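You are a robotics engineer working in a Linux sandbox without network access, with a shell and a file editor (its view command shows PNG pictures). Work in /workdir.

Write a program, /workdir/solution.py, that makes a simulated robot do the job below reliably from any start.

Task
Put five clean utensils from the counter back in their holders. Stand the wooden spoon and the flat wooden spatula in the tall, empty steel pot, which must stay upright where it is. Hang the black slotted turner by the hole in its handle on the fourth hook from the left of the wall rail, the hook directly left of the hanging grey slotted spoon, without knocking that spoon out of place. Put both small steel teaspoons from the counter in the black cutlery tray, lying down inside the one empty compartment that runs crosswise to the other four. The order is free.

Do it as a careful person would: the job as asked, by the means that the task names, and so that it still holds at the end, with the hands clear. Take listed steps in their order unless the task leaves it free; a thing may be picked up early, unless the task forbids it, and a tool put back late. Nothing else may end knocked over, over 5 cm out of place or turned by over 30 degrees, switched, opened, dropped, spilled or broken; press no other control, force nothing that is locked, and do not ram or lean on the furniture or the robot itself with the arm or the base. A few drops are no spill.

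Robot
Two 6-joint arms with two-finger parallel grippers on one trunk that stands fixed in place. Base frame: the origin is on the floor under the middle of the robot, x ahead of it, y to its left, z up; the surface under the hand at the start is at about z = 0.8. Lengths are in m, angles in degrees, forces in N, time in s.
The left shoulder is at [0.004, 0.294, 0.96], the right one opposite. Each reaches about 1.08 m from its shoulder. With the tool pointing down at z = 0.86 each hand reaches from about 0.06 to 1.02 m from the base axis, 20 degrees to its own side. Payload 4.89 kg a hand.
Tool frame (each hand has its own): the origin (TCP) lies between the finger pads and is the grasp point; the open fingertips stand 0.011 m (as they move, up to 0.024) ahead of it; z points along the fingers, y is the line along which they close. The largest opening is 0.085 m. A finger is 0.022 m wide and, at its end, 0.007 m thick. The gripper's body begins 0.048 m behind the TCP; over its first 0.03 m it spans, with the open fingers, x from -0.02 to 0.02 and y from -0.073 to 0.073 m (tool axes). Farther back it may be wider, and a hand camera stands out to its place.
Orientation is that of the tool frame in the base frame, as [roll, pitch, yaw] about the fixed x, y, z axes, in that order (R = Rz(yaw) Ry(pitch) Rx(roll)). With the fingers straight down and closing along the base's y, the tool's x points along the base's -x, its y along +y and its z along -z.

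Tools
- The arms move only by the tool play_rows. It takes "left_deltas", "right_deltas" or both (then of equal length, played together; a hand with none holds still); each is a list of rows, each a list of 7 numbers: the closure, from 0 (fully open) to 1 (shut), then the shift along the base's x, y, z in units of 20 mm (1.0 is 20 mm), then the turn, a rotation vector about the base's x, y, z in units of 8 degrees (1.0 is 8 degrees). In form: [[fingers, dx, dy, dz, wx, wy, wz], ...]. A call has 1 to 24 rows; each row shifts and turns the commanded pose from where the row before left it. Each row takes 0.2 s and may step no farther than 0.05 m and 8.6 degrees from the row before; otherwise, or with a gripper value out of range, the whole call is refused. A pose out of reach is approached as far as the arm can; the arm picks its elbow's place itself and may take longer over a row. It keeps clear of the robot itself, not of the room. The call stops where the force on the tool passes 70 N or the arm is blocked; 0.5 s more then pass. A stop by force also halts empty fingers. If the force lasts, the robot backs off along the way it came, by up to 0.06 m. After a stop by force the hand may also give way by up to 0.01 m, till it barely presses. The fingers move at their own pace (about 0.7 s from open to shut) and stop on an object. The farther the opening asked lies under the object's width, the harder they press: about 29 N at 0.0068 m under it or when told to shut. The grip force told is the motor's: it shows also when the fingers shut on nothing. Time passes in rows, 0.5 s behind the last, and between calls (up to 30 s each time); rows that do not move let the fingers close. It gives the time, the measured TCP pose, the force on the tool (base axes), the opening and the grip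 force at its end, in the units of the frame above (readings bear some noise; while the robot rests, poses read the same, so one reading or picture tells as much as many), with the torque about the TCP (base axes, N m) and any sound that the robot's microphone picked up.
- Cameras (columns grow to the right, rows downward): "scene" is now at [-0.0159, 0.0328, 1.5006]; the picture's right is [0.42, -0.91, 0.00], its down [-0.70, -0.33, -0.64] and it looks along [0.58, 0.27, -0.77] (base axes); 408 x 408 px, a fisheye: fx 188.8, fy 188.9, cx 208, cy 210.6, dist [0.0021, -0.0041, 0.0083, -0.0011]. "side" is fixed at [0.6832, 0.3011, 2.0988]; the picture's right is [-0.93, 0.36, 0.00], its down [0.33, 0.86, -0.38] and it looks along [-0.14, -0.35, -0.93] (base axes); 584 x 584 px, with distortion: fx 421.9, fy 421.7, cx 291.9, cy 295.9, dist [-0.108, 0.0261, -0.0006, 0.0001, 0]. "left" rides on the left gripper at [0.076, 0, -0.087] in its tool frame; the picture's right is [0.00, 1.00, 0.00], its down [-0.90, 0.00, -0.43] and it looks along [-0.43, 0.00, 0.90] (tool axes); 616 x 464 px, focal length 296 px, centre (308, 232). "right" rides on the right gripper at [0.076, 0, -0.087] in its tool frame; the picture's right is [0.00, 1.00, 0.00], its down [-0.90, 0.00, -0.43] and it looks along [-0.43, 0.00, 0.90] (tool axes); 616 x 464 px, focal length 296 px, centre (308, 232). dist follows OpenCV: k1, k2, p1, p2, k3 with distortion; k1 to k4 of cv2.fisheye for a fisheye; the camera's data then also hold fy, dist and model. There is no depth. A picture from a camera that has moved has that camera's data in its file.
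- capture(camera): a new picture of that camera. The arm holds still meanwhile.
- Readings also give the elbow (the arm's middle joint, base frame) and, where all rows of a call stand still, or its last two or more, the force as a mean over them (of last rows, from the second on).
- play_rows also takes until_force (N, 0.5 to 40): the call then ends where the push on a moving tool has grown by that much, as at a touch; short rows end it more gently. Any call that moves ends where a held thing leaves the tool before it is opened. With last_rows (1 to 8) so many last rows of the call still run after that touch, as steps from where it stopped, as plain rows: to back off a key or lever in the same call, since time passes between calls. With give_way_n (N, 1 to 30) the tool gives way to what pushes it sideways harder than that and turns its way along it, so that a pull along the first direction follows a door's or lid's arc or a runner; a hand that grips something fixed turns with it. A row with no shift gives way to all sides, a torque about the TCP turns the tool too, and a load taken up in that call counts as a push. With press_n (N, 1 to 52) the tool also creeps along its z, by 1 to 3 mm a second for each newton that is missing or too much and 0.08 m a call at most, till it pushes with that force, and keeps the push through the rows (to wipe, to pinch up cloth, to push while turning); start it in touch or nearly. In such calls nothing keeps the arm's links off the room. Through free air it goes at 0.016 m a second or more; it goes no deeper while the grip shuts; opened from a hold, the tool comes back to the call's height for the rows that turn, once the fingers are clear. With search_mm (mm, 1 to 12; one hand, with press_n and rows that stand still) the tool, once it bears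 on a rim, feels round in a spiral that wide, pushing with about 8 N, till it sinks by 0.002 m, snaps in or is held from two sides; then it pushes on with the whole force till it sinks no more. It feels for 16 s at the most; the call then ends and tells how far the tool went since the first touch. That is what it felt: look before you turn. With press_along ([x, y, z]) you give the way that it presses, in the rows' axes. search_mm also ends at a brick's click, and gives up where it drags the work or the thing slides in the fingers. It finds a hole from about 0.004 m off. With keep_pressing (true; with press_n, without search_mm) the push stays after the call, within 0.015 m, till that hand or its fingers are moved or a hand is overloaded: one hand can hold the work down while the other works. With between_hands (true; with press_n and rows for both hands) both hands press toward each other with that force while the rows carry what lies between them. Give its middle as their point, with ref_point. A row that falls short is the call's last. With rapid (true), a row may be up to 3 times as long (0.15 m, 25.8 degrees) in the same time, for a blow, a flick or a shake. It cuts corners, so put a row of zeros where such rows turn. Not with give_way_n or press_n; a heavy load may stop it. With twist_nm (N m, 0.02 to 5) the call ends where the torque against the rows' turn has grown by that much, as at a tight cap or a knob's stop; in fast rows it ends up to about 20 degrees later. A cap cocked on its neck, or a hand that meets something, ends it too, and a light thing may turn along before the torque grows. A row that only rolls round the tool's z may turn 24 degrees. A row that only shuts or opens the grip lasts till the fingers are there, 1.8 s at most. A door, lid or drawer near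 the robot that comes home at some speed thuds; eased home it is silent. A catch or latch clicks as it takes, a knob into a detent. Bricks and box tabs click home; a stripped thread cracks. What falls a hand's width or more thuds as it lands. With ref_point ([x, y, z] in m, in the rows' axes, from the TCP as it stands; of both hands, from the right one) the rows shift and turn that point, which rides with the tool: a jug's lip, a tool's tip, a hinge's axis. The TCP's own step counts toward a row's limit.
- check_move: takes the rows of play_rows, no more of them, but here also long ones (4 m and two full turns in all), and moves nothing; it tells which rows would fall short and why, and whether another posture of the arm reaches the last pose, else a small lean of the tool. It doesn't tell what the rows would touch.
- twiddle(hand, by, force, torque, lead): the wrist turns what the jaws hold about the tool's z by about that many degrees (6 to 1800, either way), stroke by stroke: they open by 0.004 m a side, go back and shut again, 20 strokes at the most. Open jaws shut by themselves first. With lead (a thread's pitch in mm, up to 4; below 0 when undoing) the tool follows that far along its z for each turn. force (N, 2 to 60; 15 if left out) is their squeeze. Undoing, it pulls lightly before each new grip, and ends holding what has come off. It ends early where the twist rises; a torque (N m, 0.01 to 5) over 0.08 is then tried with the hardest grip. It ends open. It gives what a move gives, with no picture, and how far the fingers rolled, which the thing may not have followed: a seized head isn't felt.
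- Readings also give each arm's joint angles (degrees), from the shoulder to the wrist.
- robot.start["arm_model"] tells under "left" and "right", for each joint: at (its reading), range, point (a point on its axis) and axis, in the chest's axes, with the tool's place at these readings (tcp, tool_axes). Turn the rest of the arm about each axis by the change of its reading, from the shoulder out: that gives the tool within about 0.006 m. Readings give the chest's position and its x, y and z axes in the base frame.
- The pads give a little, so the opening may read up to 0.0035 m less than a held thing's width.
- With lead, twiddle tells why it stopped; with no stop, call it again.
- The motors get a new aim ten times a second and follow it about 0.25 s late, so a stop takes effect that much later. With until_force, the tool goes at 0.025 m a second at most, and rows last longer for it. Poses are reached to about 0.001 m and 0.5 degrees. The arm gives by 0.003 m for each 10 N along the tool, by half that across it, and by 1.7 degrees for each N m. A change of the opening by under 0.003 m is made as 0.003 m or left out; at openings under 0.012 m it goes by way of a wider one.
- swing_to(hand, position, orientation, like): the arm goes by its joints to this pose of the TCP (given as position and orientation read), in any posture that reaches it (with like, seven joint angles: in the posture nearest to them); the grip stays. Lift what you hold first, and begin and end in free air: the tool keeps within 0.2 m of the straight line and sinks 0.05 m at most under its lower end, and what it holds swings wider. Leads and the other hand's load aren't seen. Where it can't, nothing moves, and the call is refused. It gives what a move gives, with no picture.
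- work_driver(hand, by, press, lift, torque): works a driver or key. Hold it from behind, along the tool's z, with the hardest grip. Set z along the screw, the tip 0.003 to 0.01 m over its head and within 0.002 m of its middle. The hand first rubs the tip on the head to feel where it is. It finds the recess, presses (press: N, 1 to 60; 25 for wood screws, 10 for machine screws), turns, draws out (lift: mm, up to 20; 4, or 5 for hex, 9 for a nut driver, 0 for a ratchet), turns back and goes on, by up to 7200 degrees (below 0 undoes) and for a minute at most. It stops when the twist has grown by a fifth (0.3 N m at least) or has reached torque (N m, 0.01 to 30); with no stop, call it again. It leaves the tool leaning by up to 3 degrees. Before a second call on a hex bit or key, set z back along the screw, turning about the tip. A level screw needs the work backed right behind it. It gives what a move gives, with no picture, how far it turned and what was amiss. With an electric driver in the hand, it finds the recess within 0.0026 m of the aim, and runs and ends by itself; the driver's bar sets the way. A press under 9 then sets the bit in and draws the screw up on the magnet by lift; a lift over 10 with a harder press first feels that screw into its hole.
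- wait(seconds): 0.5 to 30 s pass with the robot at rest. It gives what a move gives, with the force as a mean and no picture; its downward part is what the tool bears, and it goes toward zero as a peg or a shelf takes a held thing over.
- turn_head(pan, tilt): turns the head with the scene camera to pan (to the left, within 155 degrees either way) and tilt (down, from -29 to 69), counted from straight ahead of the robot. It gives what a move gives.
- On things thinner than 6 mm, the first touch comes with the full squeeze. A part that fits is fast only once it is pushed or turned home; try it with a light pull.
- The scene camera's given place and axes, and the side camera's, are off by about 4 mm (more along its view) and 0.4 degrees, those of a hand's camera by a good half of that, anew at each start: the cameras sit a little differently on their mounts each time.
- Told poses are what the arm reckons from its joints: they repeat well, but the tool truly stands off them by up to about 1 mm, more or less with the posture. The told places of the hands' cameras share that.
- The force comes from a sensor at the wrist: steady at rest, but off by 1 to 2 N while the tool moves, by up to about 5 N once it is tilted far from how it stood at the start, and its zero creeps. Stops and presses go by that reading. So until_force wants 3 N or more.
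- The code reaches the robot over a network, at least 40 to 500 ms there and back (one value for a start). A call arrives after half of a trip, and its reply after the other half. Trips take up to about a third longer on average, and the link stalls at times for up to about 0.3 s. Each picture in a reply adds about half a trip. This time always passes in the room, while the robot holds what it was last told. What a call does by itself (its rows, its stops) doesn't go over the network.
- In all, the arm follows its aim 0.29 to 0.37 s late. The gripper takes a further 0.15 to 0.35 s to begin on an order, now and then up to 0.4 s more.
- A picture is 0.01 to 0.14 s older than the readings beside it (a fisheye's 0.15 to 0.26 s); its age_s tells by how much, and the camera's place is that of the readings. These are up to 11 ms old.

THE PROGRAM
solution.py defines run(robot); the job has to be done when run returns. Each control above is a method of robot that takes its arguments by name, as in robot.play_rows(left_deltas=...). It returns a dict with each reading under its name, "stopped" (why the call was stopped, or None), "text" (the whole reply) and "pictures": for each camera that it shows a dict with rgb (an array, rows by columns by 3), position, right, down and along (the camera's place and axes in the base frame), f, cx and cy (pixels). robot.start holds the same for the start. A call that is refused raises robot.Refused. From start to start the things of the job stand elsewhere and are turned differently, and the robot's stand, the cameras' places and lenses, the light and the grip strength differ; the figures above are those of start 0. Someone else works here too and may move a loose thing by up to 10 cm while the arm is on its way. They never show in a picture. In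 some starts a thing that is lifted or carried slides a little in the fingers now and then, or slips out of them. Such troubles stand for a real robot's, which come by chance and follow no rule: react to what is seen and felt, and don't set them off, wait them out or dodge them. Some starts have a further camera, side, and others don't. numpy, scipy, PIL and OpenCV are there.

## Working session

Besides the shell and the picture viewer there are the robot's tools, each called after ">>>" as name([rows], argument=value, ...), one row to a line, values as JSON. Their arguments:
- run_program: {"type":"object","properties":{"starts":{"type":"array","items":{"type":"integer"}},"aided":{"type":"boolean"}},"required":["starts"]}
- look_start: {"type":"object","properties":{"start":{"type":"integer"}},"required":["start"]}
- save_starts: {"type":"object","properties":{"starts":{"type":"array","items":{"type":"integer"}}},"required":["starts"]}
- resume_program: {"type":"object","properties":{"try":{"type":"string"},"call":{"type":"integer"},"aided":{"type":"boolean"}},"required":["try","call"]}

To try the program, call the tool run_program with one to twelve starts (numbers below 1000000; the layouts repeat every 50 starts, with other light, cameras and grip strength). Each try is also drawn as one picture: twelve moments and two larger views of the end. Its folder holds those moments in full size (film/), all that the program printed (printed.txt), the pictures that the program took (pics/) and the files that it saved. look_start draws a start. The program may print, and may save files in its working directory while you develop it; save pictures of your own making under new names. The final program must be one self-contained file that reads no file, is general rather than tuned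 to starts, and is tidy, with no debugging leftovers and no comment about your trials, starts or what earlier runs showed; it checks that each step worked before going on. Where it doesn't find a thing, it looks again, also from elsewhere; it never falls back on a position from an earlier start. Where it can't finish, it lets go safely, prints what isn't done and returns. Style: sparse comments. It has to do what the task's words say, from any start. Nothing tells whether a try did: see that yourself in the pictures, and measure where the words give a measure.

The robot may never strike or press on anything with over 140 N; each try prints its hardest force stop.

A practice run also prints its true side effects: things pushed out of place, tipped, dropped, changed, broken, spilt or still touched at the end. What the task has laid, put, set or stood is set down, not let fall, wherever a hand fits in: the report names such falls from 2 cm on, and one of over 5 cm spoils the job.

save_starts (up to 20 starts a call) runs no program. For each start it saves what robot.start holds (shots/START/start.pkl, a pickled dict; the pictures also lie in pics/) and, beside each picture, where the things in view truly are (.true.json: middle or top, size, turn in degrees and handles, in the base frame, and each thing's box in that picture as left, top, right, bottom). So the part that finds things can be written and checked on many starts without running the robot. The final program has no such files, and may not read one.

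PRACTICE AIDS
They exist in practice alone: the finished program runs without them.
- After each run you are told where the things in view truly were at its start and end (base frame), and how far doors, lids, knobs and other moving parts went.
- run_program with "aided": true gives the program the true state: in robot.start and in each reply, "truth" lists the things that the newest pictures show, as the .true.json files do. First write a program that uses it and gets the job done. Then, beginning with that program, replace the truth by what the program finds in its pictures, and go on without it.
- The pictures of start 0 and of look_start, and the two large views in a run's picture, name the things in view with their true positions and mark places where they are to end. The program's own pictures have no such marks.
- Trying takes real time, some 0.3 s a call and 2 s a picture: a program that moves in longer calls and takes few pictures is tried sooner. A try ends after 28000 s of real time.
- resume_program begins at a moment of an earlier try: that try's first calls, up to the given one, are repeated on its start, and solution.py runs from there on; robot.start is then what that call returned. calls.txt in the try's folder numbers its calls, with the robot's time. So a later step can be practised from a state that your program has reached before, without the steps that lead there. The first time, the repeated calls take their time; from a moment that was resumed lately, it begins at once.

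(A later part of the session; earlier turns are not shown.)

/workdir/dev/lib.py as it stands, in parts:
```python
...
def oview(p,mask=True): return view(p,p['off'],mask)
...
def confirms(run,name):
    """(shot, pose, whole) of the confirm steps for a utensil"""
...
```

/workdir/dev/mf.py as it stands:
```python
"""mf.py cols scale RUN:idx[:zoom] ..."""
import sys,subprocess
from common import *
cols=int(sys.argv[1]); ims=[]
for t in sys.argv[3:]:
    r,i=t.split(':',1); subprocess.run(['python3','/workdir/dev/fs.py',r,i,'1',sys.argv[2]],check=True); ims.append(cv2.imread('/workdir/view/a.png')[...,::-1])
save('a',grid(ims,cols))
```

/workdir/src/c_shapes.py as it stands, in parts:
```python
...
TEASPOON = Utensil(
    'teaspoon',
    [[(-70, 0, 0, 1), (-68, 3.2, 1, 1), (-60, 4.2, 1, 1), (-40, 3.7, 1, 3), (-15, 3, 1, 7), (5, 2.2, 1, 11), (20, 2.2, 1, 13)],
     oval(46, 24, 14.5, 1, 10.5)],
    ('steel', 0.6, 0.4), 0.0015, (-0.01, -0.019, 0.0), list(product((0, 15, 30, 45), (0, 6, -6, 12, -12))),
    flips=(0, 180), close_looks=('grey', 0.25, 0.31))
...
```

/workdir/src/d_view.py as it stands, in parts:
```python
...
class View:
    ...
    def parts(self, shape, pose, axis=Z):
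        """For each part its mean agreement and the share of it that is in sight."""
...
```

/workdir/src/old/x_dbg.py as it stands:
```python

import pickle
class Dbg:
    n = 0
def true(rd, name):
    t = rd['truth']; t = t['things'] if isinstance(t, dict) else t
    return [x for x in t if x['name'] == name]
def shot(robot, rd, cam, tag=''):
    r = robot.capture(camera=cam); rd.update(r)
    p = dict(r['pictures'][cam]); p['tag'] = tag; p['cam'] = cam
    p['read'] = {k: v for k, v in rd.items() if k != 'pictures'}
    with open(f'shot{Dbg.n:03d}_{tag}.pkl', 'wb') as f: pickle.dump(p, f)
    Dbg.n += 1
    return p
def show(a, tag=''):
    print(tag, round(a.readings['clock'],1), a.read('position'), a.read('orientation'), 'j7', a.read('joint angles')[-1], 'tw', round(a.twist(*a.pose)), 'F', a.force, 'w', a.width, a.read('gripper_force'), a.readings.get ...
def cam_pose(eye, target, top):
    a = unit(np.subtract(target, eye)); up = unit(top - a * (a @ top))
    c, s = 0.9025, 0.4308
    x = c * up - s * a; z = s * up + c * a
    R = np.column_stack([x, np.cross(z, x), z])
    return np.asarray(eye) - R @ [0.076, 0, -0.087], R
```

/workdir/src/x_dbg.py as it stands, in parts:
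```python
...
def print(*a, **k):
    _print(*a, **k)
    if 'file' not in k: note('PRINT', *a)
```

```bash
cd /workdir; awk '/Done: the turner/{f=1} f' runs/019_start22/log.txt | grep -v -E "survey|park<|^shot" | cut -c1-200 | head -90
```

```text
PRINT Done: the turner on its hook
153 r move<park [ 0.3789 -0.5804  1.1393] err [-1.1 -0.4 -0.7] F [0.5 0.5 0.3] w 0.0848 j7 -48.8  
plan teaspoon [  0.6581  -0.1517   0.8    263.5284] right (0, -0.01, (0, 0)) 7.7
158 r move<take [ 0.6622 -0.1114  0.9925] err [-0.5 -0.5 -0.5] F [0.3 0.6 0.4] w 0.0848 j7 -67.8  
   score confirm<take 0.64 [  0.6576  -0.1536   0.8    264.9368]
plan teaspoon [  0.6576  -0.1536   0.8    264.9368] right (0, -0.01, (0, 0)) 7.6
160 r move<take [ 0.6583 -0.1439  0.9736] err [-0.2 -0.2 -0.3] F [0.3 0.5 0.1] w 0.0848 j7 -71.7  
162 r grip<take [ 0.6583 -0.1434  0.9736] err [-0.1  0.3 -0.2] F [0.2 0.2 0.2] w 0.0196 j7 -71.7  
166 r feel<take [ 0.6588 -0.1436  0.8836] err [ 0.3  0.1 -0.3] F [0.2 0.  0.2] w 0.0196 j7 -71.7  
   score confirm<take 0.49 [  0.6578  -0.1536   0.8    265.6321]
169 r feel<take [ 0.6585 -0.1434  0.8322] err [-0.   0.3  0.3] F [ 0.4 -0.1  0.9] w 0.0196 j7 -72.7  
171 r feel<take [ 0.6588 -0.1436  0.8245] err [0.3 0.1 5.6] F [0.2 0.3 1. ] w 0.0196 j7 -72.7 stopped in row 6 (right hand): the force on the tool changed by as much as was asked; the  
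173 r move<take [ 0.6586 -0.1434  0.8264] err [-0.2  0.2  0.1] F [0.  0.1 0.1] w 0.0196 j7 -72.7  
174 r grip<take [ 0.6586 -0.1433  0.8263] err [-0.2  0.3 -0. ] F [0.5 0.  0.3] w 0.0069 j7 -72.5  
176 r move<take [ 0.6582 -0.1437  0.9601] err [-0.4 -0.4  0.1] F [ 0.1  0.3 -0.3] w 0.0 j7 -72.5 stopped in row 8 (right hand): the held thing left the tool; the commanded pose is now the 
PRINT Setback: the teaspoon slipped out
179 r move<park [ 0.6575 -0.1429  1.0598] err [-0.6  0.1 -0.3] F [0.3 0.3 0. ] w 0.0 j7 -72.4  
183 r move<park [ 0.3805 -0.5795  1.14  ] err [0.5 0.5 0. ] F [0.2 0.1 0.5] w 0.0853 j7 -48.6  
187 r move<count_laid [ 0.4361 -0.0392  0.9969] err [ 0.3  0.5 -0.1] F [-0.1  0.6  0.4] w 0.0853 j7 31.0  
   covered 0.0
192 r move<park [ 0.3804 -0.5798  1.1405] err [0.4 0.2 0.5] F [0.1 0.8 0.2] w 0.0853 j7 -48.4  
203 l move<park [0.3788 0.5801 1.1399] err [-1.2  0.1 -0.1] F [ 0.6 -0.8  0.1] w 0.0853 j7 -48.9  
215 r move<park [ 0.3796 -0.5802  1.1403] err [-0.4 -0.2  0.3] F [0.  0.4 0.2] w 0.0853 j7 -48.4  
find 0.218 2.6 2.31@(0.439,-0.178,360) 1.08@(0.438,-0.251,180)
find 0.063 0.1 2.91@(0.621,0.315,0)
find 0.112 0.1 1.80@(0.862,0.233,0)
find 0.084 0.1
find 0.133 0.6
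find 0.07 6.1 1.87@(0.665,-0.070,252) 1.04@(0.659,0.157,349) 0.64@(0.811,-0.308,359) 0.54@(0.376,-0.449,91)
find 0.151 2.8 1.83@(0.371,0.174,270) 1.64@(0.276,0.268,90)
find 0.15 2.4 3.24@(0.371,0.169,270)
plan teaspoon [  0.6654  -0.0697   0.8    251.795 ] right (0, -0.01, (0, 0)) 7.7
235 r move<take [ 0.6782 -0.0318  0.9939] err [-0.  -1.2  0.9] F [-0.2  0.6  0.3] w 0.0853 j7 -50.4  
   score confirm<take 0.4 [  0.6663  -0.0718   0.8    254.5315]
plan teaspoon [  0.6663  -0.0718   0.8    254.5315] right (0, -0.01, (0, 0)) 7.7
237 r move<take [ 0.6686 -0.0629  0.974 ] err [-0.4 -0.7  0.1] F [0.1 0.7 0.3] w 0.0853 j7 -55.2  
239 r grip<take [ 0.6686 -0.063   0.974 ] err [-0.3 -0.6  0.1] F [0.2 0.5 0.4] w 0.02 j7 -55.2  
244 r feel<take [ 0.6686 -0.0629  0.8846] err [-0.4 -0.7  0.7] F [ 0.2 -0.1  0.4] w 0.02 j7 -55.2  
   score confirm<take 0.27 [  0.6659  -0.0717   0.8    253.0065]
PRINT Setback: the teaspoon is not where it was
246 r move<park [ 0.6682 -0.0632  0.9857] err [-0.1 -0.   1.1] F [-0.2  0.5 -0.3] w 0.02 j7 -55.2  
251 r move<park [ 0.3792 -0.5803  1.1407] err [-0.8 -0.3  0.7] F [0.  0.9 0. ] w 0.0853 j7 -48.8  
256 r move<count_laid [ 0.4355 -0.0397  0.9984] err [-0.2  0.   1.4] F [-0.1  0.5  0.6] w 0.0853 j7 31.1  
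   covered 0.0
260 r move<park [ 0.3797 -0.5803  1.141 ] err [-0.3 -0.3  1. ] F [-0.3  0.3  0. ] w 0.0853 j7 -48.4  
273 l move<park [0.3799 0.5802 1.1404] err [-0.1  0.2  0.4] F [ 0.6 -1.3  0.4] w 0.0853 j7 -48.8  
286 r move<park [ 0.3793 -0.5798  1.1403] err [-0.7  0.2  0.3] F [-0.1  0.5 -0.1] w 0.0853 j7 -48.6  
find 0.218 3.6 2.62@(0.440,-0.178,-0) 0.83@(0.438,-0.250,180)
find 0.063 0.1 1.83@(0.620,0.317,0)
find 0.112 0.1 1.86@(0.862,0.233,0)
find 0.084 0.1 1.13@(0.872,0.015,0)
find 0.133 0.8 2.95@(0.845,-0.185,-0)
find 0.07 7.6 2.45@(0.666,-0.069,252) 1.57@(0.660,0.156,350) 0.57@(0.616,0.540,91)
find 0.151 3.8 2.05@(0.370,0.174,270) 2.03@(0.277,0.269,90)
find 0.15 3.6 3.81@(0.370,0.168,270)
plan teaspoon [  0.6596   0.1559   0.8    350.2574] left (180, -0.01, (0, 0)) 7.1
311 l move<take [0.7005 0.1493 0.9933] err [0.4 0.3 0.3] F [ 0.  -0.8 -0.1] w 0.0853 j7 2.1  
   score confirm<take 0.47 [  0.658    0.156    0.8    350.3356]
plan teaspoon [  0.658    0.156    0.8    350.3356] left (180, -0.01, (0, 0)) 7.1
313 l move<take [0.6484 0.1579 0.974 ] err [0.3 0.2 0.1] F [ 0.3 -1.1  0.1] w 0.0853 j7 2.3  
315 l grip<take [0.6484 0.1579 0.974 ] err [0.2 0.1 0.1] F [ 0.3 -0.9 -0.1] w 0.02 j7 2.3  
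320 l feel<take [0.6485 0.1586 0.8844] err [0.4 0.9 0.5] F [ 0.5 -0.3  0.5] w 0.02 j7 2.3  
   score confirm<take 0.5 [  0.6581   0.1568   0.8    351.2346]
323 l feel<take [0.6484 0.158  0.8335] err [ 0.2 -0.3  1.6] F [ 0.5 -0.7  0.2] w 0.02 j7 3.4  
325 l feel<take [0.6483 0.1584 0.8244] err [0.1 0.1 5.5] F [ 0.4 -0.7  0.3] w 0.02 j7 3.4 stopped in row 7 (left hand): the force on the tool changed by as much as was asked; the c 
326 l move<take [0.6483 0.1583 0.8265] err [ 0.  -0.1  0.3] F [ 0.4 -0.5  0. ] w 0.02 j7 3.4  
327 l grip<take [0.6484 0.1583 0.8264] err [ 0.1 -0.1  0.1] F [ 0.1 -0.2 -0.2] w 0.0069 j7 3.3  
330 l move<take [0.6481 0.1583 0.9599] err [-0.3  0.  -0.1] F [ 0.6 -1.  -0.5] w 0.0069 j7 3.3  
333 l move<lay [ 0.4675 -0.0416  0.9602] err [-1.2 -0.2  0.3] F [ 0.6 -0.5  0.2] w 0.0069 j7 40.3  
   score fixture<compartment 0.71 [ 0.4398 -0.1804  0.8    -0.1568]
336 l move<lay [ 0.4678 -0.0429  0.8947] err [-0.4  0.5  0. ] F [ 0.5 -0.3 -0.2] w 0.0069 j7 40.8  
341 l feel<lay [ 0.4683 -0.0432  0.8304] err [0.1 0.2 4.7] F [ 0.6 -0.4  0.9] w 0.0069 j7 40.8 stopped in row 22 (left hand): the force on the tool changed by as much as was asked; the  
342 l move<lay [ 0.4682 -0.0433  0.8324] err [-0.1 -0.1  0. ] F [ 0.3 -0.5 -0.6] w 0.0069 j7 40.8  
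344 l grip<lay [ 0.4682 -0.0433  0.8324] err [-0.1 -0.1  0. ] F [ 0.2 -0.8 -0.2] w 0.0148 j7 40.8  
346 l move<lay [ 0.4678 -0.0431  0.8998] err [-0.4  0.2 -0.2] F [ 0.2 -0.5  0.4] w 0.0148 j7 40.8  
348 l move<park [ 0.4677 -0.0431  1.0002] err [-0.3 -0.   0.4] F [ 0.1 -0.6 -0.4] w 0.0148 j7 40.9  
353 l move<park [0.3793 0.5793 1.1396] err [-0.7 -0.7 -0.4] F [ 0.2 -1.1 -0.2] w 0.0853 j7 -48.7  
357 r move<count_laid [ 0.4355 -0.0433  0.9972] err [-0.7 -0.9  0.2] F [0.4 0.  0.6] w 0.0853 j7 30.3  
   covered 0.15
362 r move<park [ 0.3792 -0.58    1.1401] err [-0.8  0.   0.1] F [0.3 0.6 0.5] w 0.0853 j7 -48.6  
plan teaspoon [  0.6659  -0.0695   0.8    251.8372] right (0, -0.01, (0, 0)) 7.7
367 r move<take [ 0.6794 -0.0297  0.9929] err [ 0.7  0.7 -0.1] F [0.  0.2 0.7] w 0.0853 j7 -50.2  
   score confirm<take 0.34 [  0.6659  -0.0704   0.8    253.8635]
plan teaspoon [  0.6659  -0.0704   0.8    253.8635] right (0, -0.01, (0, 0)) 7.7
369 r move<take [ 0.6686 -0.0606  0.974 ] err [-0.1  0.2  0.1] F [0.4 0.5 0.3] w 0.0853 j7 -54.1  
371 r grip<take [ 0.6686 -0.0604  0.974 ] err [-0.1  0.4  0.1] F [0.1 0.9 0.4] w 0.02 j7 -54.1  
376 r feel<take [ 0.669  -0.0603  0.8851] err [0.3 0.5 1.2] F [-0.2  0.2  0.5] w 0.02 j7 -54.1  
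   score confirm<take 0.3 [  0.6661  -0.0705   0.8    253.189 ]
PRINT Setback: the teaspoon is not where it was
379 r move<park [ 0.669  -0.0602  0.9859] err [ 0.1 -0.1  0.8] F [-0.1  0.3  0.2] w 0.02 j7 -54.1  
```

```bash
cd /workdir; grep -E "^shot.*take" runs/019_start22/log.txt | tr '\n' ';'; echo; grep -E "^shot.*take" runs/019_start29/log.txt | tr '\n' ';'; echo;  awk '/Done: the turner/{f=1} f' runs/019_start29/log.txt | grep -E "PRINT|plan|confirm|find 0.07|stopped|grip<take" | cut -c1-170 | head -60; echo; awk '/Done: the turner/{f=1} f' runs/019_start27/log.txt | grep -E "PRINT|plan|confirm|find 0.07|stopped|grip<take|covered|lay" | cut -c1-170 | head -40
```

```text
shot 10 take right;shot 11 take right;shot 28 take right;shot 29 take right;shot 37 take right;shot 38 take right;shot 48 take left;shot 49 take left;shot 52 take right;shot 53 take right;shot 72 take left;shot 82 take right;shot 83 take right;shot 102 take left;shot 103 take left;shot 106 take left;shot 107 take left;
shot 10 take right;shot 11 take right;shot 26 take left;shot 27 take left;shot 35 take right;shot 36 take right;shot 39 take left;shot 40 take left;shot 50 take left;shot 51 take left;shot 61 take left;shot 62 take left;shot 72 take left;shot 73 take left;shot 92 take left;shot 93 take left;shot 103 take left;shot 104 take left;shot 107 take left;shot 108 take left;
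PRINT Done: the turner on its hook
plan teaspoon [  0.5005   0.0802   0.8    180.58  ] left (0, -0.01, (0, 0)) 7.9
   score confirm<take 0.61 [  0.4995   0.0805   0.8    180.3475]
plan teaspoon [  0.4995   0.0805   0.8    180.3475] left (0, -0.01, (0, 0)) 7.9
173 l grip<take [0.5092 0.0819 0.9741] err [-0.2  1.   0.2] F [-0.3 -0.3  0.4] w 0.0195 j7 23.5  
   score confirm<take 0.47 [  0.4995   0.0802   0.8    179.9437]
184 l feel<take [0.5091 0.0799 0.8238] err [-0.4 -0.3  4.9] F [-0.5 -0.7  1.1] w 0.0195 j7 23.2 stopped in row 7 (left hand): the force on the tool changed by as much as 
187 l grip<take [0.5093 0.08   0.8258] err [0.1 0.1 0.2] F [-0.9 -0.6  0.2] w 0.0 j7 23.0  
189 l grip<take [0.5093 0.08   0.8257] err [0.1 0.1 0. ] F [-1.  -0.7  0.3] w 0.02 j7 23.0  
PRINT Setback: the grip failed at the teaspoon
find 0.07 6.1 3.87@(0.647,-0.209,88) 3.50@(0.540,0.118,191) 0.60@(0.180,0.492,88)
plan teaspoon [ 0.6469 -0.2087  0.8    88.2809] right (0, -0.019, (0, 0)) 7.1
   score confirm<take 0.62 [ 0.6471 -0.2081  0.8    88.3594]
plan teaspoon [ 0.6471 -0.2081  0.8    88.3594] right (0, -0.019, (0, 0)) 7.1
255 r grip<take [ 0.6458 -0.2273  0.9735] err [-0.5 -0.3 -0.2] F [ 0.5  0.1 -0.1] w 0.0208 j7 97.3  
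   score confirm<take 0.54 [ 0.6471 -0.2081  0.8    88.7122]
265 r feel<take [ 0.6467 -0.2274  0.8242] err [ 0.1 -0.3  5.3] F [0.  0.2 0.9] w 0.0208 j7 97.2 stopped in row 7 (right hand): the force on the tool changed by as much as
269 r grip<take [ 0.6467 -0.2275  0.8264] err [ 0.  -0.1  0.3] F [-0.2  0.2  0.2] w 0.008 j7 96.7  
287 r feel<lay [ 0.3723 -0.0908  0.8301] err [ 0.4 -0.3  4.4] F [-0.3  0.1  0.9] w 0.008 j7 24.4 stopped in row 22 (right hand): the force on the tool changed by as much 
plan teaspoon [  0.5397   0.1183   0.8    190.8168] left (0, -0.01, (30, 0)) 3.3
   score confirm<take 0.51 [  0.5403   0.1192   0.8    188.4002]
plan teaspoon [  0.5403   0.1192   0.8    188.4002] left (0, -0.01, (30, 0)) 3.4
319 l grip<take [0.5604 0.1227 0.9761] err [-0.2  0.3 -0. ] F [-1.5 -0.8  1.2] w 0.02 j7 18.7  
   score confirm<take 0.25 [  0.5405   0.1182   0.8    189.939 ]
PRINT Setback: the teaspoon is not where it was
find 0.07 8.7 3.31@(0.540,0.118,190) 0.85@(0.866,-0.359,358) 0.84@(0.614,-0.359,183) 0.69@(0.703,-0.358,182) 0.63@(0.536,0.550,87)
plan teaspoon [  0.5402   0.118    0.8    189.7201] left (0, -0.01, (30, 0)) 3.4
   score confirm<take 0.51 [  0.5407   0.1192   0.8    188.1581]
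plan teaspoon [  0.5407   0.1192   0.8    188.1581] left (0, -0.01, (30, 0)) 3.4
402 l grip<take [0.5606 0.1229 0.9765] err [-0.3  0.6  0.2] F [-1.1 -1.7  1.7] w 0.0195 j7 18.5  
   score confirm<take 0.26 [  0.5409   0.1178   0.8    191.0011]
PRINT Setback: the teaspoon is not where it was
find 0.07 7.6 3.20@(0.541,0.118,190) 0.92@(0.807,-0.360,357) 0.89@(0.868,-0.359,360) 0.86@(0.536,0.635,268) 0.81@(0.624,0.123,359)
plan teaspoon [  0.5407   0.1183   0.8    189.9084] left (0, -0.01, (30, 0)) 3.4
   score confirm<take 0.55 [  0.5387   0.1187   0.8    188.5021]
plan teaspoon [  0.5387   0.1187   0.8    188.5021] left (0, -0.01, (30, 0)) 3.4
482 l grip<take [0.5597 0.1217 0.9764] err [ 0.5 -0.1  0.2] F [-1.2 -1.   1. ] w 0.02 j7 18.9  
   score confirm<take 0.25 [  0.5387   0.1187   0.8    189.3289]
PRINT Setback: the teaspoon is not where it was
find 0.07 6.5 3.52@(0.540,0.118,188) 0.60@(0.179,0.483,86)
plan teaspoon [  0.5396   0.1183   0.8    188.0532] left (0, -0.01, (30, 0)) 3.4
   score confirm<take 0.49 [  0.5409   0.1193   0.8    188.4425]
plan teaspoon [  0.5409   0.1193   0.8    188.4425] left (0, -0.01, (30, 0)) 3.4
562 l grip<take [0.5611 0.1223 0.9774] err [-0.1 -0.   0.9] F [-2.3 -0.6  1.3] w 0.0195 j7 18.9  
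   score confirm<take 0.24 [  0.5411   0.1183   0.8    190.0818]
PRINT Setback: the teaspoon is not where it was
find 0.07 10.2 2.98@(0.539,0.118,188) 0.89@(0.867,-0.358,359) 0.81@(0.623,0.123,357) 0.73@(0.546,0.613,259) 0.67@(0.723,-0.357,180)
plan teaspoon [  0.8669  -0.3583   0.8    358.7933] right (180, -0.01, (0, 0)) 7.1
PRINT Setback: the right arm did not get through: it fell short
find 0.07 7.2 3.24@(0.540,0.119,191)
plan teaspoon [  0.5396   0.1186   0.8    191.4441] left (0, -0.01, (0, -12)) 3.0
   score confirm<take 0.47 [  0.5409   0.1193   0.8    188.7091]
plan teaspoon [  0.5409   0.1193   0.8    188.7091] left (0, -0.01, (30, 0)) 3.4
710 l grip<take [0.5607 0.1224 0.9763] err [-0.3 -0.1  0.1] F [-2.2 -0.6  2.1] w 0.02 j7 19.0  
   score confirm<take 0.26 [  0.541    0.1186   0.8    189.3609]
PRINT Setback: the teaspoon is not where it was
PRINT Not done: both teaspoons in the tray
plan wooden spatula [  0.24     0.1216   0.8    269.9212] left (0, -0.055, (0, 0)) 7.4
   score confirm<take 0.88 [  0.2389   0.1213   0.8    269.8437]
plan wooden spatula [  0.2389   0.1213   0.8    269.8437] left (0, -0.055, (0, 0)) 7.4

PRINT Done: the turner on its hook
plan teaspoon [  0.5349   0.1083   0.8    188.7139] left (0, -0.01, (0, 0)) 7.9
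   score confirm<take 0.66 [  0.5391   0.1113   0.8    187.4606]
plan teaspoon [  0.5391   0.1113   0.8    187.4606] left (0, -0.01, (0, 0)) 7.9
259 l grip<take [0.5484 0.1129 0.9737] err [-0.4  0.2 -0.1] F [-0.2 -0.3  0.4] w 0.0193 j7 26.5  
   score confirm<take 0.57 [  0.5391   0.1109   0.8    187.5105]
269 l feel<take [0.5487 0.1125 0.8239] err [-0.3  0.3  5. ] F [ 0.5 -0.2  1.4] w 0.0193 j7 26.3 stopped in row 7 (left hand): the force on the tool changed by as much as 
272 l grip<take [0.5484 0.1126 0.8262] err [-0.2  0.1  0.4] F [ 0.9 -0.4  1.2] w 0.0072 j7 26.3  
278 l move<lay [ 0.4105 -0.0894  0.959 ] err [ 0.3  0.3 -0.3] F [ 0.4 -0.2  0.3] w 0.0072 j7 47.4  
shot 39 lay left
280 l move<lay [ 0.4138 -0.0904  0.8945] err [ 0.3  0.  -0.2] F [0.2 0.3 0. ] w 0.0072 j7 47.3  
286 l feel<lay [ 0.4141 -0.0905  0.8302] err [ 0.6 -0.1  4.5] F [0.6 0.3 0.5] w 0.0072 j7 47.3 stopped in row 22 (left hand): the force on the tool changed by as much as 
287 l move<lay [ 0.4142 -0.0902  0.8319] err [ 0.1  0.3 -0.3] F [ 1.  -0.1  0.5] w 0.0072 j7 47.3  
288 l grip<lay [ 0.4143 -0.0902  0.8319] err [ 0.2  0.2 -0.2] F [ 0.7 -0.4  0.9] w 0.0148 j7 47.3  
290 l move<lay [ 0.4139 -0.0901  0.9003] err [-0.4  0.1  0.3] F [0.  0.1 0.2] w 0.0148 j7 47.3  
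   covered 0.138
plan teaspoon [ 0.634  -0.1518  0.8    68.2703] right (0, -0.01, (0, 6)) 5.0
   score confirm<take 0.67 [ 0.639  -0.1518  0.8    67.4208]
plan teaspoon [ 0.639  -0.1518  0.8    67.4208] right (0, 0.0, (0, 0)) 6.9
316 r grip<take [ 0.639  -0.1517  0.9734] err [-0.   0.1 -0.4] F [ 0.3 -0.5  0.1] w 0.0187 j7 125.3  
   score confirm<take 0.66 [ 0.6394 -0.152   0.8    67.5266]
326 r feel<take [ 0.6395 -0.1519  0.8237] err [0.1 0.1 4.8] F [ 0.6 -0.1  0.6] w 0.0187 j7 125.1 stopped in row 7 (right hand): the force on the tool changed by as much a
328 r grip<take [ 0.6397 -0.1518  0.8258] err [0.2 0.1 0.2] F [ 1.1  0.  -0.1] w 0.0065 j7 125.1  
336 r move<lay [ 0.5587 -0.0921  0.9602] err [79.2 -0.4  0.3] F [ 0.8 -0.3  0.1] w 0.0 j7 15.9  
PRINT Setback: the teaspoon slipped out
337 r move<park [ 0.5583 -0.0924  0.9663] err [ -0.7  -0.5 -93.9] F [ 0.6 -0.8  0.1] w 0.0 j7 15.9 stopped in row 1 (right hand): the held thing left the tool; the comman
PRINT Setback: the right arm did not get through: stopped in row 1 (right hand): the held thing left the tool; the commanded pose is now the measured one
find 0.07 9.3 0.52@(0.616,0.481,91)
plan teaspoon [ 0.6165  0.4811  0.8    90.7525] left (0, -0.01, (0, 0)) 7.5
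   score confirm<take 0.25 [  0.6054   0.4848   0.8    100.9761]
PRINT Setback: the teaspoon is not where it was
   covered 0.20400000000000001
PRINT Done: both teaspoons in the tray
plan wooden spatula [ 0.294   0.1685  0.8    93.5824] left (0, -0.055, (0, 0)) 7.7
   score confirm<take 0.85 [ 0.2934  0.1669  0.8    93.544 ]
plan wooden spatula [ 0.2934  0.1669  0.8    93.544 ] left (0, -0.055, (0, 0)) 7.7
460 l grip<take [0.2969 0.1117 0.9727] err [ 0.1 -0.2 -0.6] F [ 0.4 -0.1  0.4] w 0.0265 j7 -54.3  
   score confirm<take 0.84 [ 0.2938  0.1669  0.8    93.6308]
469 l feel<take [0.2969 0.1121 0.8238] err [-0.4  0.   5.3] F [-0.1 -0.7  1.1] w 0.0265 j7 -54.4 stopped in row 7 (left hand): the force on the tool changed by as much as
472 l grip<take [0.2968 0.1121 0.8257] err [-0.1  0.   0. ] F [ 0.5 -0.1  0.5] w 0.0124 j7 -54.2  
```

```bash
cd /workdir; grep -E "^shot.*count_laid" runs/019_start27/log.txt | tr '\n' ';'; python dev/mf.py 3 0.8 019_start22:37:2.5 019_start22:38 019_start22:53 019_start29:27 019_start29:39:2 019_start29:40 019_start29:51 019_start27:$(grep -E "^shot.*count_laid" runs/019_start27/log.txt | tail -1 | cut -d' ' -f2) 019_start29:93
```

```text
shot 40 count_laid right;shot 52 count_laid right;
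```

View /workdir/view/a.png

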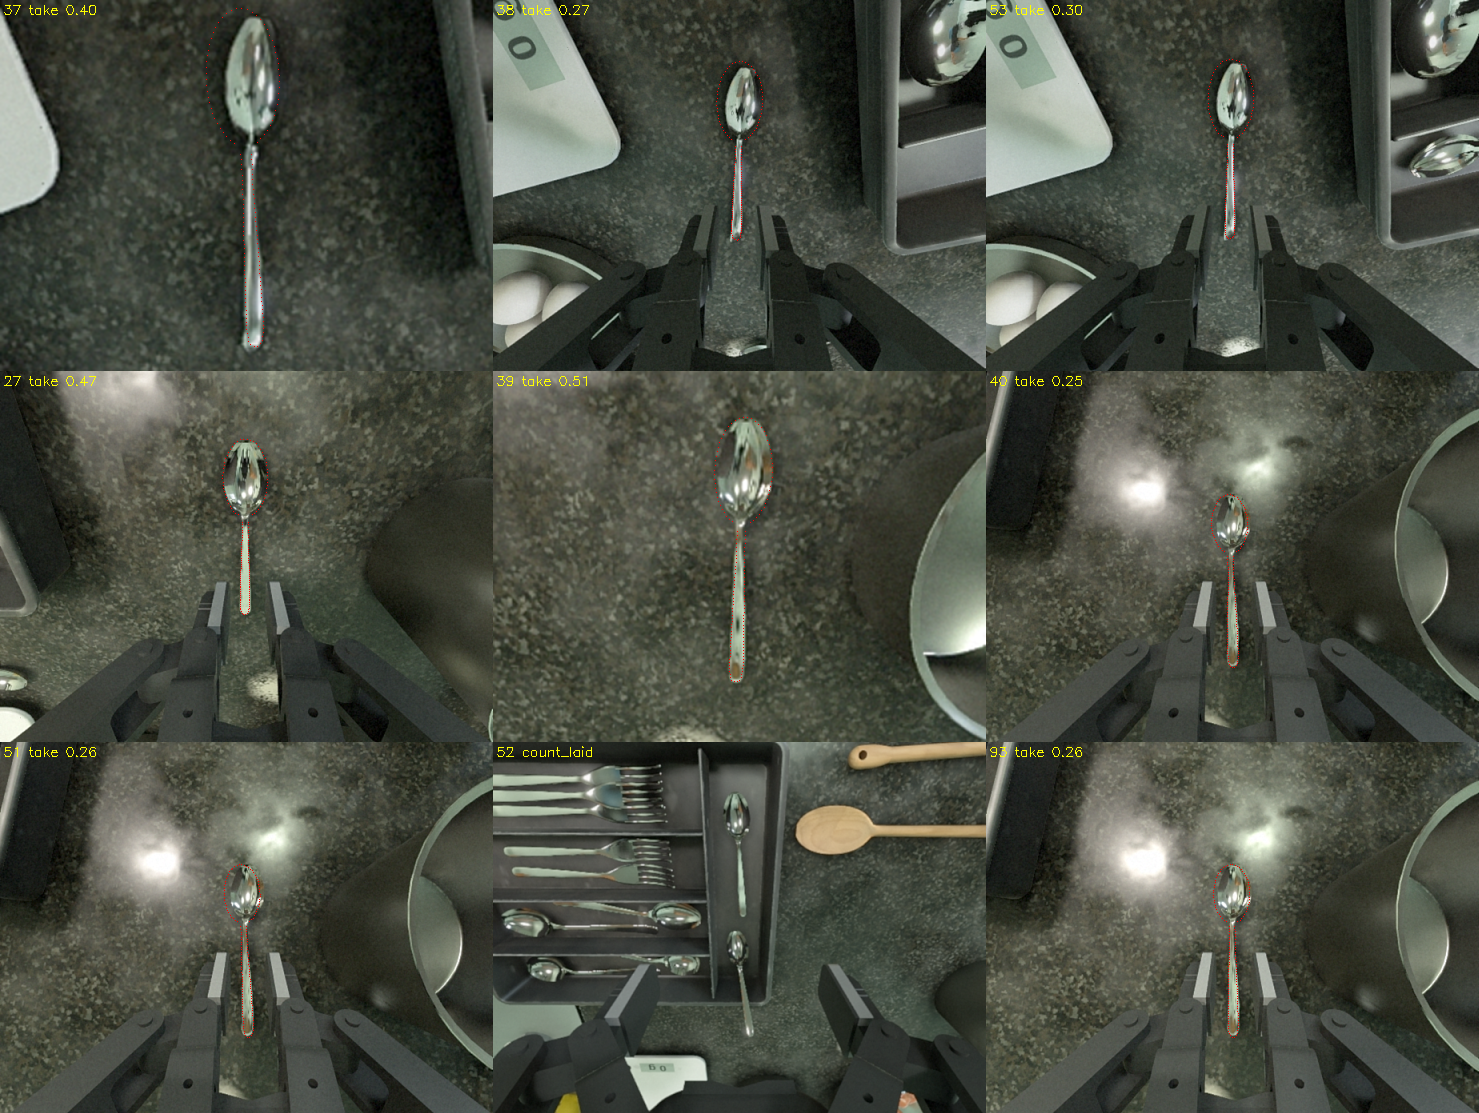

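```bash
cd /workdir; for r in runs/01[4-9]_*; do awk -v r=$(basename $r) '/grip<take/{g=$1} /^[0-9]+ [lr] /{last=$0} /slipped out/{split(last,a," "); print r, $4,$5, "t+" a[1]-g, substr(last,1,70)}' $r/log.txt; done; grep -c "" /dev/null; grep -h "grip failed\|came down\|in the way\|shifted" runs/01[4-9]_*/printed.txt | sort | uniq -c
```

```text
014_start3 wooden spoon t+2 317 r move<take [0.3718 0.1894 0.9598] err [-0.3 -0.1 -0.2] F [ 0.6  0
014_start6 turner slipped t+2 100 r move<take [ 0.5873 -0.0106  0.9435] err [ -0.1   0.1 -16.5] F [-
014_start6 wooden spoon t+1 884 r move<take [0.3196 0.1727 0.8928] err [ -0.1  -0.2 -67.2] F [-0.3
017_start10 teaspoon slipped t+6 240 l move<lay [0.5041 0.0009 0.9605] err [15.8 92.1 -0.1] F [-0.5  0.
017_start10 wooden spoon t+2 448 l move<take [0.3703 0.1735 0.9605] err [0.1 0.1 0.5] F [-0.5  0.4 
017_start12 wooden spoon t+2 375 l move<take [0.3688 0.2246 0.955 ] err [-0.7  0.2 -5. ] F [-0.1 -0
018_start13 wooden spatula t+2 436 l move<take [0.292  0.126  0.9102] err [  0.    0.  -49.8] F [ 0. 
018_start18 teaspoon slipped t+1 222 r move<take [ 0.5987 -0.2296  0.911 ] err [ -0.8   0.1 -49. ] F [-
018_start21 wooden spatula t+2 310 l move<take [0.2242 0.0663 0.9384] err [ -0.5   0.6 -21.6] F [ 0.3
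018_start9 teaspoon slipped t+2 213 l move<take [0.6159 0.1077 0.9104] err [ -0.3  -0.1 -49.6] F [-0.2
018_start9 wooden spatula t+1 438 l move<take [0.2879 0.1759 0.9045] err [  0.    0.  -55.5] F [ 0.1
018_start9 wooden spoon t+2 614 l move<take [0.3676 0.1748 0.933 ] err [  0.   -0.2 -27. ] F [-0.1
019_start22 teaspoon slipped t+2 176 r move<take [ 0.6582 -0.1437  0.9601] err [-0.4 -0.4  0.1] F [ 0.1
019_start27 turner slipped t+1 99 r move<take [ 0.6041 -0.0101  0.9056] err [ -0.3   0.2 -54.4] F [ 1
019_start27 teaspoon slipped t+8 336 r move<lay [ 0.5587 -0.0921  0.9602] err [79.2 -0.4  0.3] F [ 0.8 
0
      2 Setback: the grip failed at the teaspoon
      1 Setback: the wooden spoon has shifted in the fingers
```

```bash
cd /workdir/dev; cat > t27.py <<'E'
from lib import *
runs=[os.path.basename(d) for d in sorted(glob.glob('/workdir/runs/01[4-9]_*'))]
rows=[]
for run in runs:
    for idx,p,pose,whole in confirms(run,'teaspoon'):
        v=oview(p); a,_=v.parts(TEASPOON.close,pose); b,_=v.parts(TEASPOON.lying,pose)
        rows.append((run,idx,whole,pose,a,b))
for whole in (True,False):
    print('whole',whole, sum(r[2]==whole for r in rows))
    for run,idx,w,pose,a,b in sorted([r for r in rows if r[2]==whole],key=lambda r:r[4].min()+r[4].mean())[:17]:
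        print(run,idx,pose[:2],a.round(2),b.round(2))
E
python t27.py
```

```text
whole True 100
018_start13 38 [0.609 0.576] [0.22 0.03] [ 0.1  -0.25]
014_start4 62 [0.525 0.638] [0.15 0.09] [ 0.08 -0.11]
018_start13 30 [ 0.321 -0.105] [0.7  0.07] [0.54 0.03]
019_start22 72 [0.632 0.554] [0.28 0.23] [ 0.1  -0.21]
019_start27 51 [0.605 0.485] [0.36 0.22] [-0.18  0.05]
019_start22 82 [ 0.666 -0.072] [0.78 0.18] [0.89 0.22]
019_start22 52 [ 0.666 -0.07 ] [0.8  0.19] [0.84 0.22]
014_start1 51 [ 0.611 -0.099] [0.63 0.27] [0.71 0.46]
019_start22 37 [ 0.666 -0.072] [0.8  0.27] [0.87 0.27]
017_start14 30 [0.5   0.131] [0.79 0.29] [0.8  0.09]
015_start14 125 [0.498 0.131] [0.78 0.32] [0.85 0.14]
014_start6 49 [0.522 0.107] [0.75 0.33] [0.18 0.4 ]
019_start29 92 [0.541 0.119] [0.8  0.35] [0.7  0.35]
019_start22 48 [0.658 0.156] [0.73 0.38] [0.73 0.29]
014_start4 40 [0.473 0.108] [0.76 0.37] [0.7  0.44]
018_start17 26 [ 0.587 -0.308] [0.89 0.34] [0.94 0.54]
018_start9 39 [0.614 0.109] [0.88 0.35] [0.93 0.4 ]
whole False 93
014_start1 52 [ 0.612 -0.1  ] [0.43 0.05] [0.27 0.24]
019_start29 73 [0.541 0.118] [0.74 0.08] [ 0.62 -0.06]
019_start29 62 [0.539 0.119] [0.7 0.1] [ 0.58 -0.02]
019_start29 40 [0.54  0.118] [0.76 0.08] [ 0.73 -0.05]
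019_start29 51 [0.541 0.118] [0.74 0.1 ] [ 0.65 -0.  ]
019_start29 93 [0.541 0.119] [0.74 0.1 ] [ 0.64 -0.05]
019_start22 38 [ 0.666 -0.072] [0.81 0.1 ] [0.85 0.1 ]
019_start22 83 [ 0.666 -0.072] [0.8  0.12] [0.84 0.13]
019_start22 53 [ 0.666 -0.07 ] [0.81 0.13] [0.82 0.13]
015_start38 34 [0.55  0.029] [0.32 0.31] [-0.24 -0.05]
017_start10 40 [0.504 0.009] [0.39 0.34] [0.1 0.5]
018_start13 27 [0.552 0.029] [0.89 0.18] [0.93 0.23]
018_start21 31 [0.432 0.121] [0.35 0.39] [-0.12  0.39]
017_start12 27 [0.551 0.112] [0.88 0.22] [0.93 0.42]
018_start15 27 [0.455 0.116] [0.58 0.33] [0.22 0.55]
014_start4 28 [ 0.614 -0.16 ] [0.82 0.26] [0.83 0.47]
015_start20 39 [ 0.659 -0.099] [0.41 0.5 ] [0.17 0.58]
```

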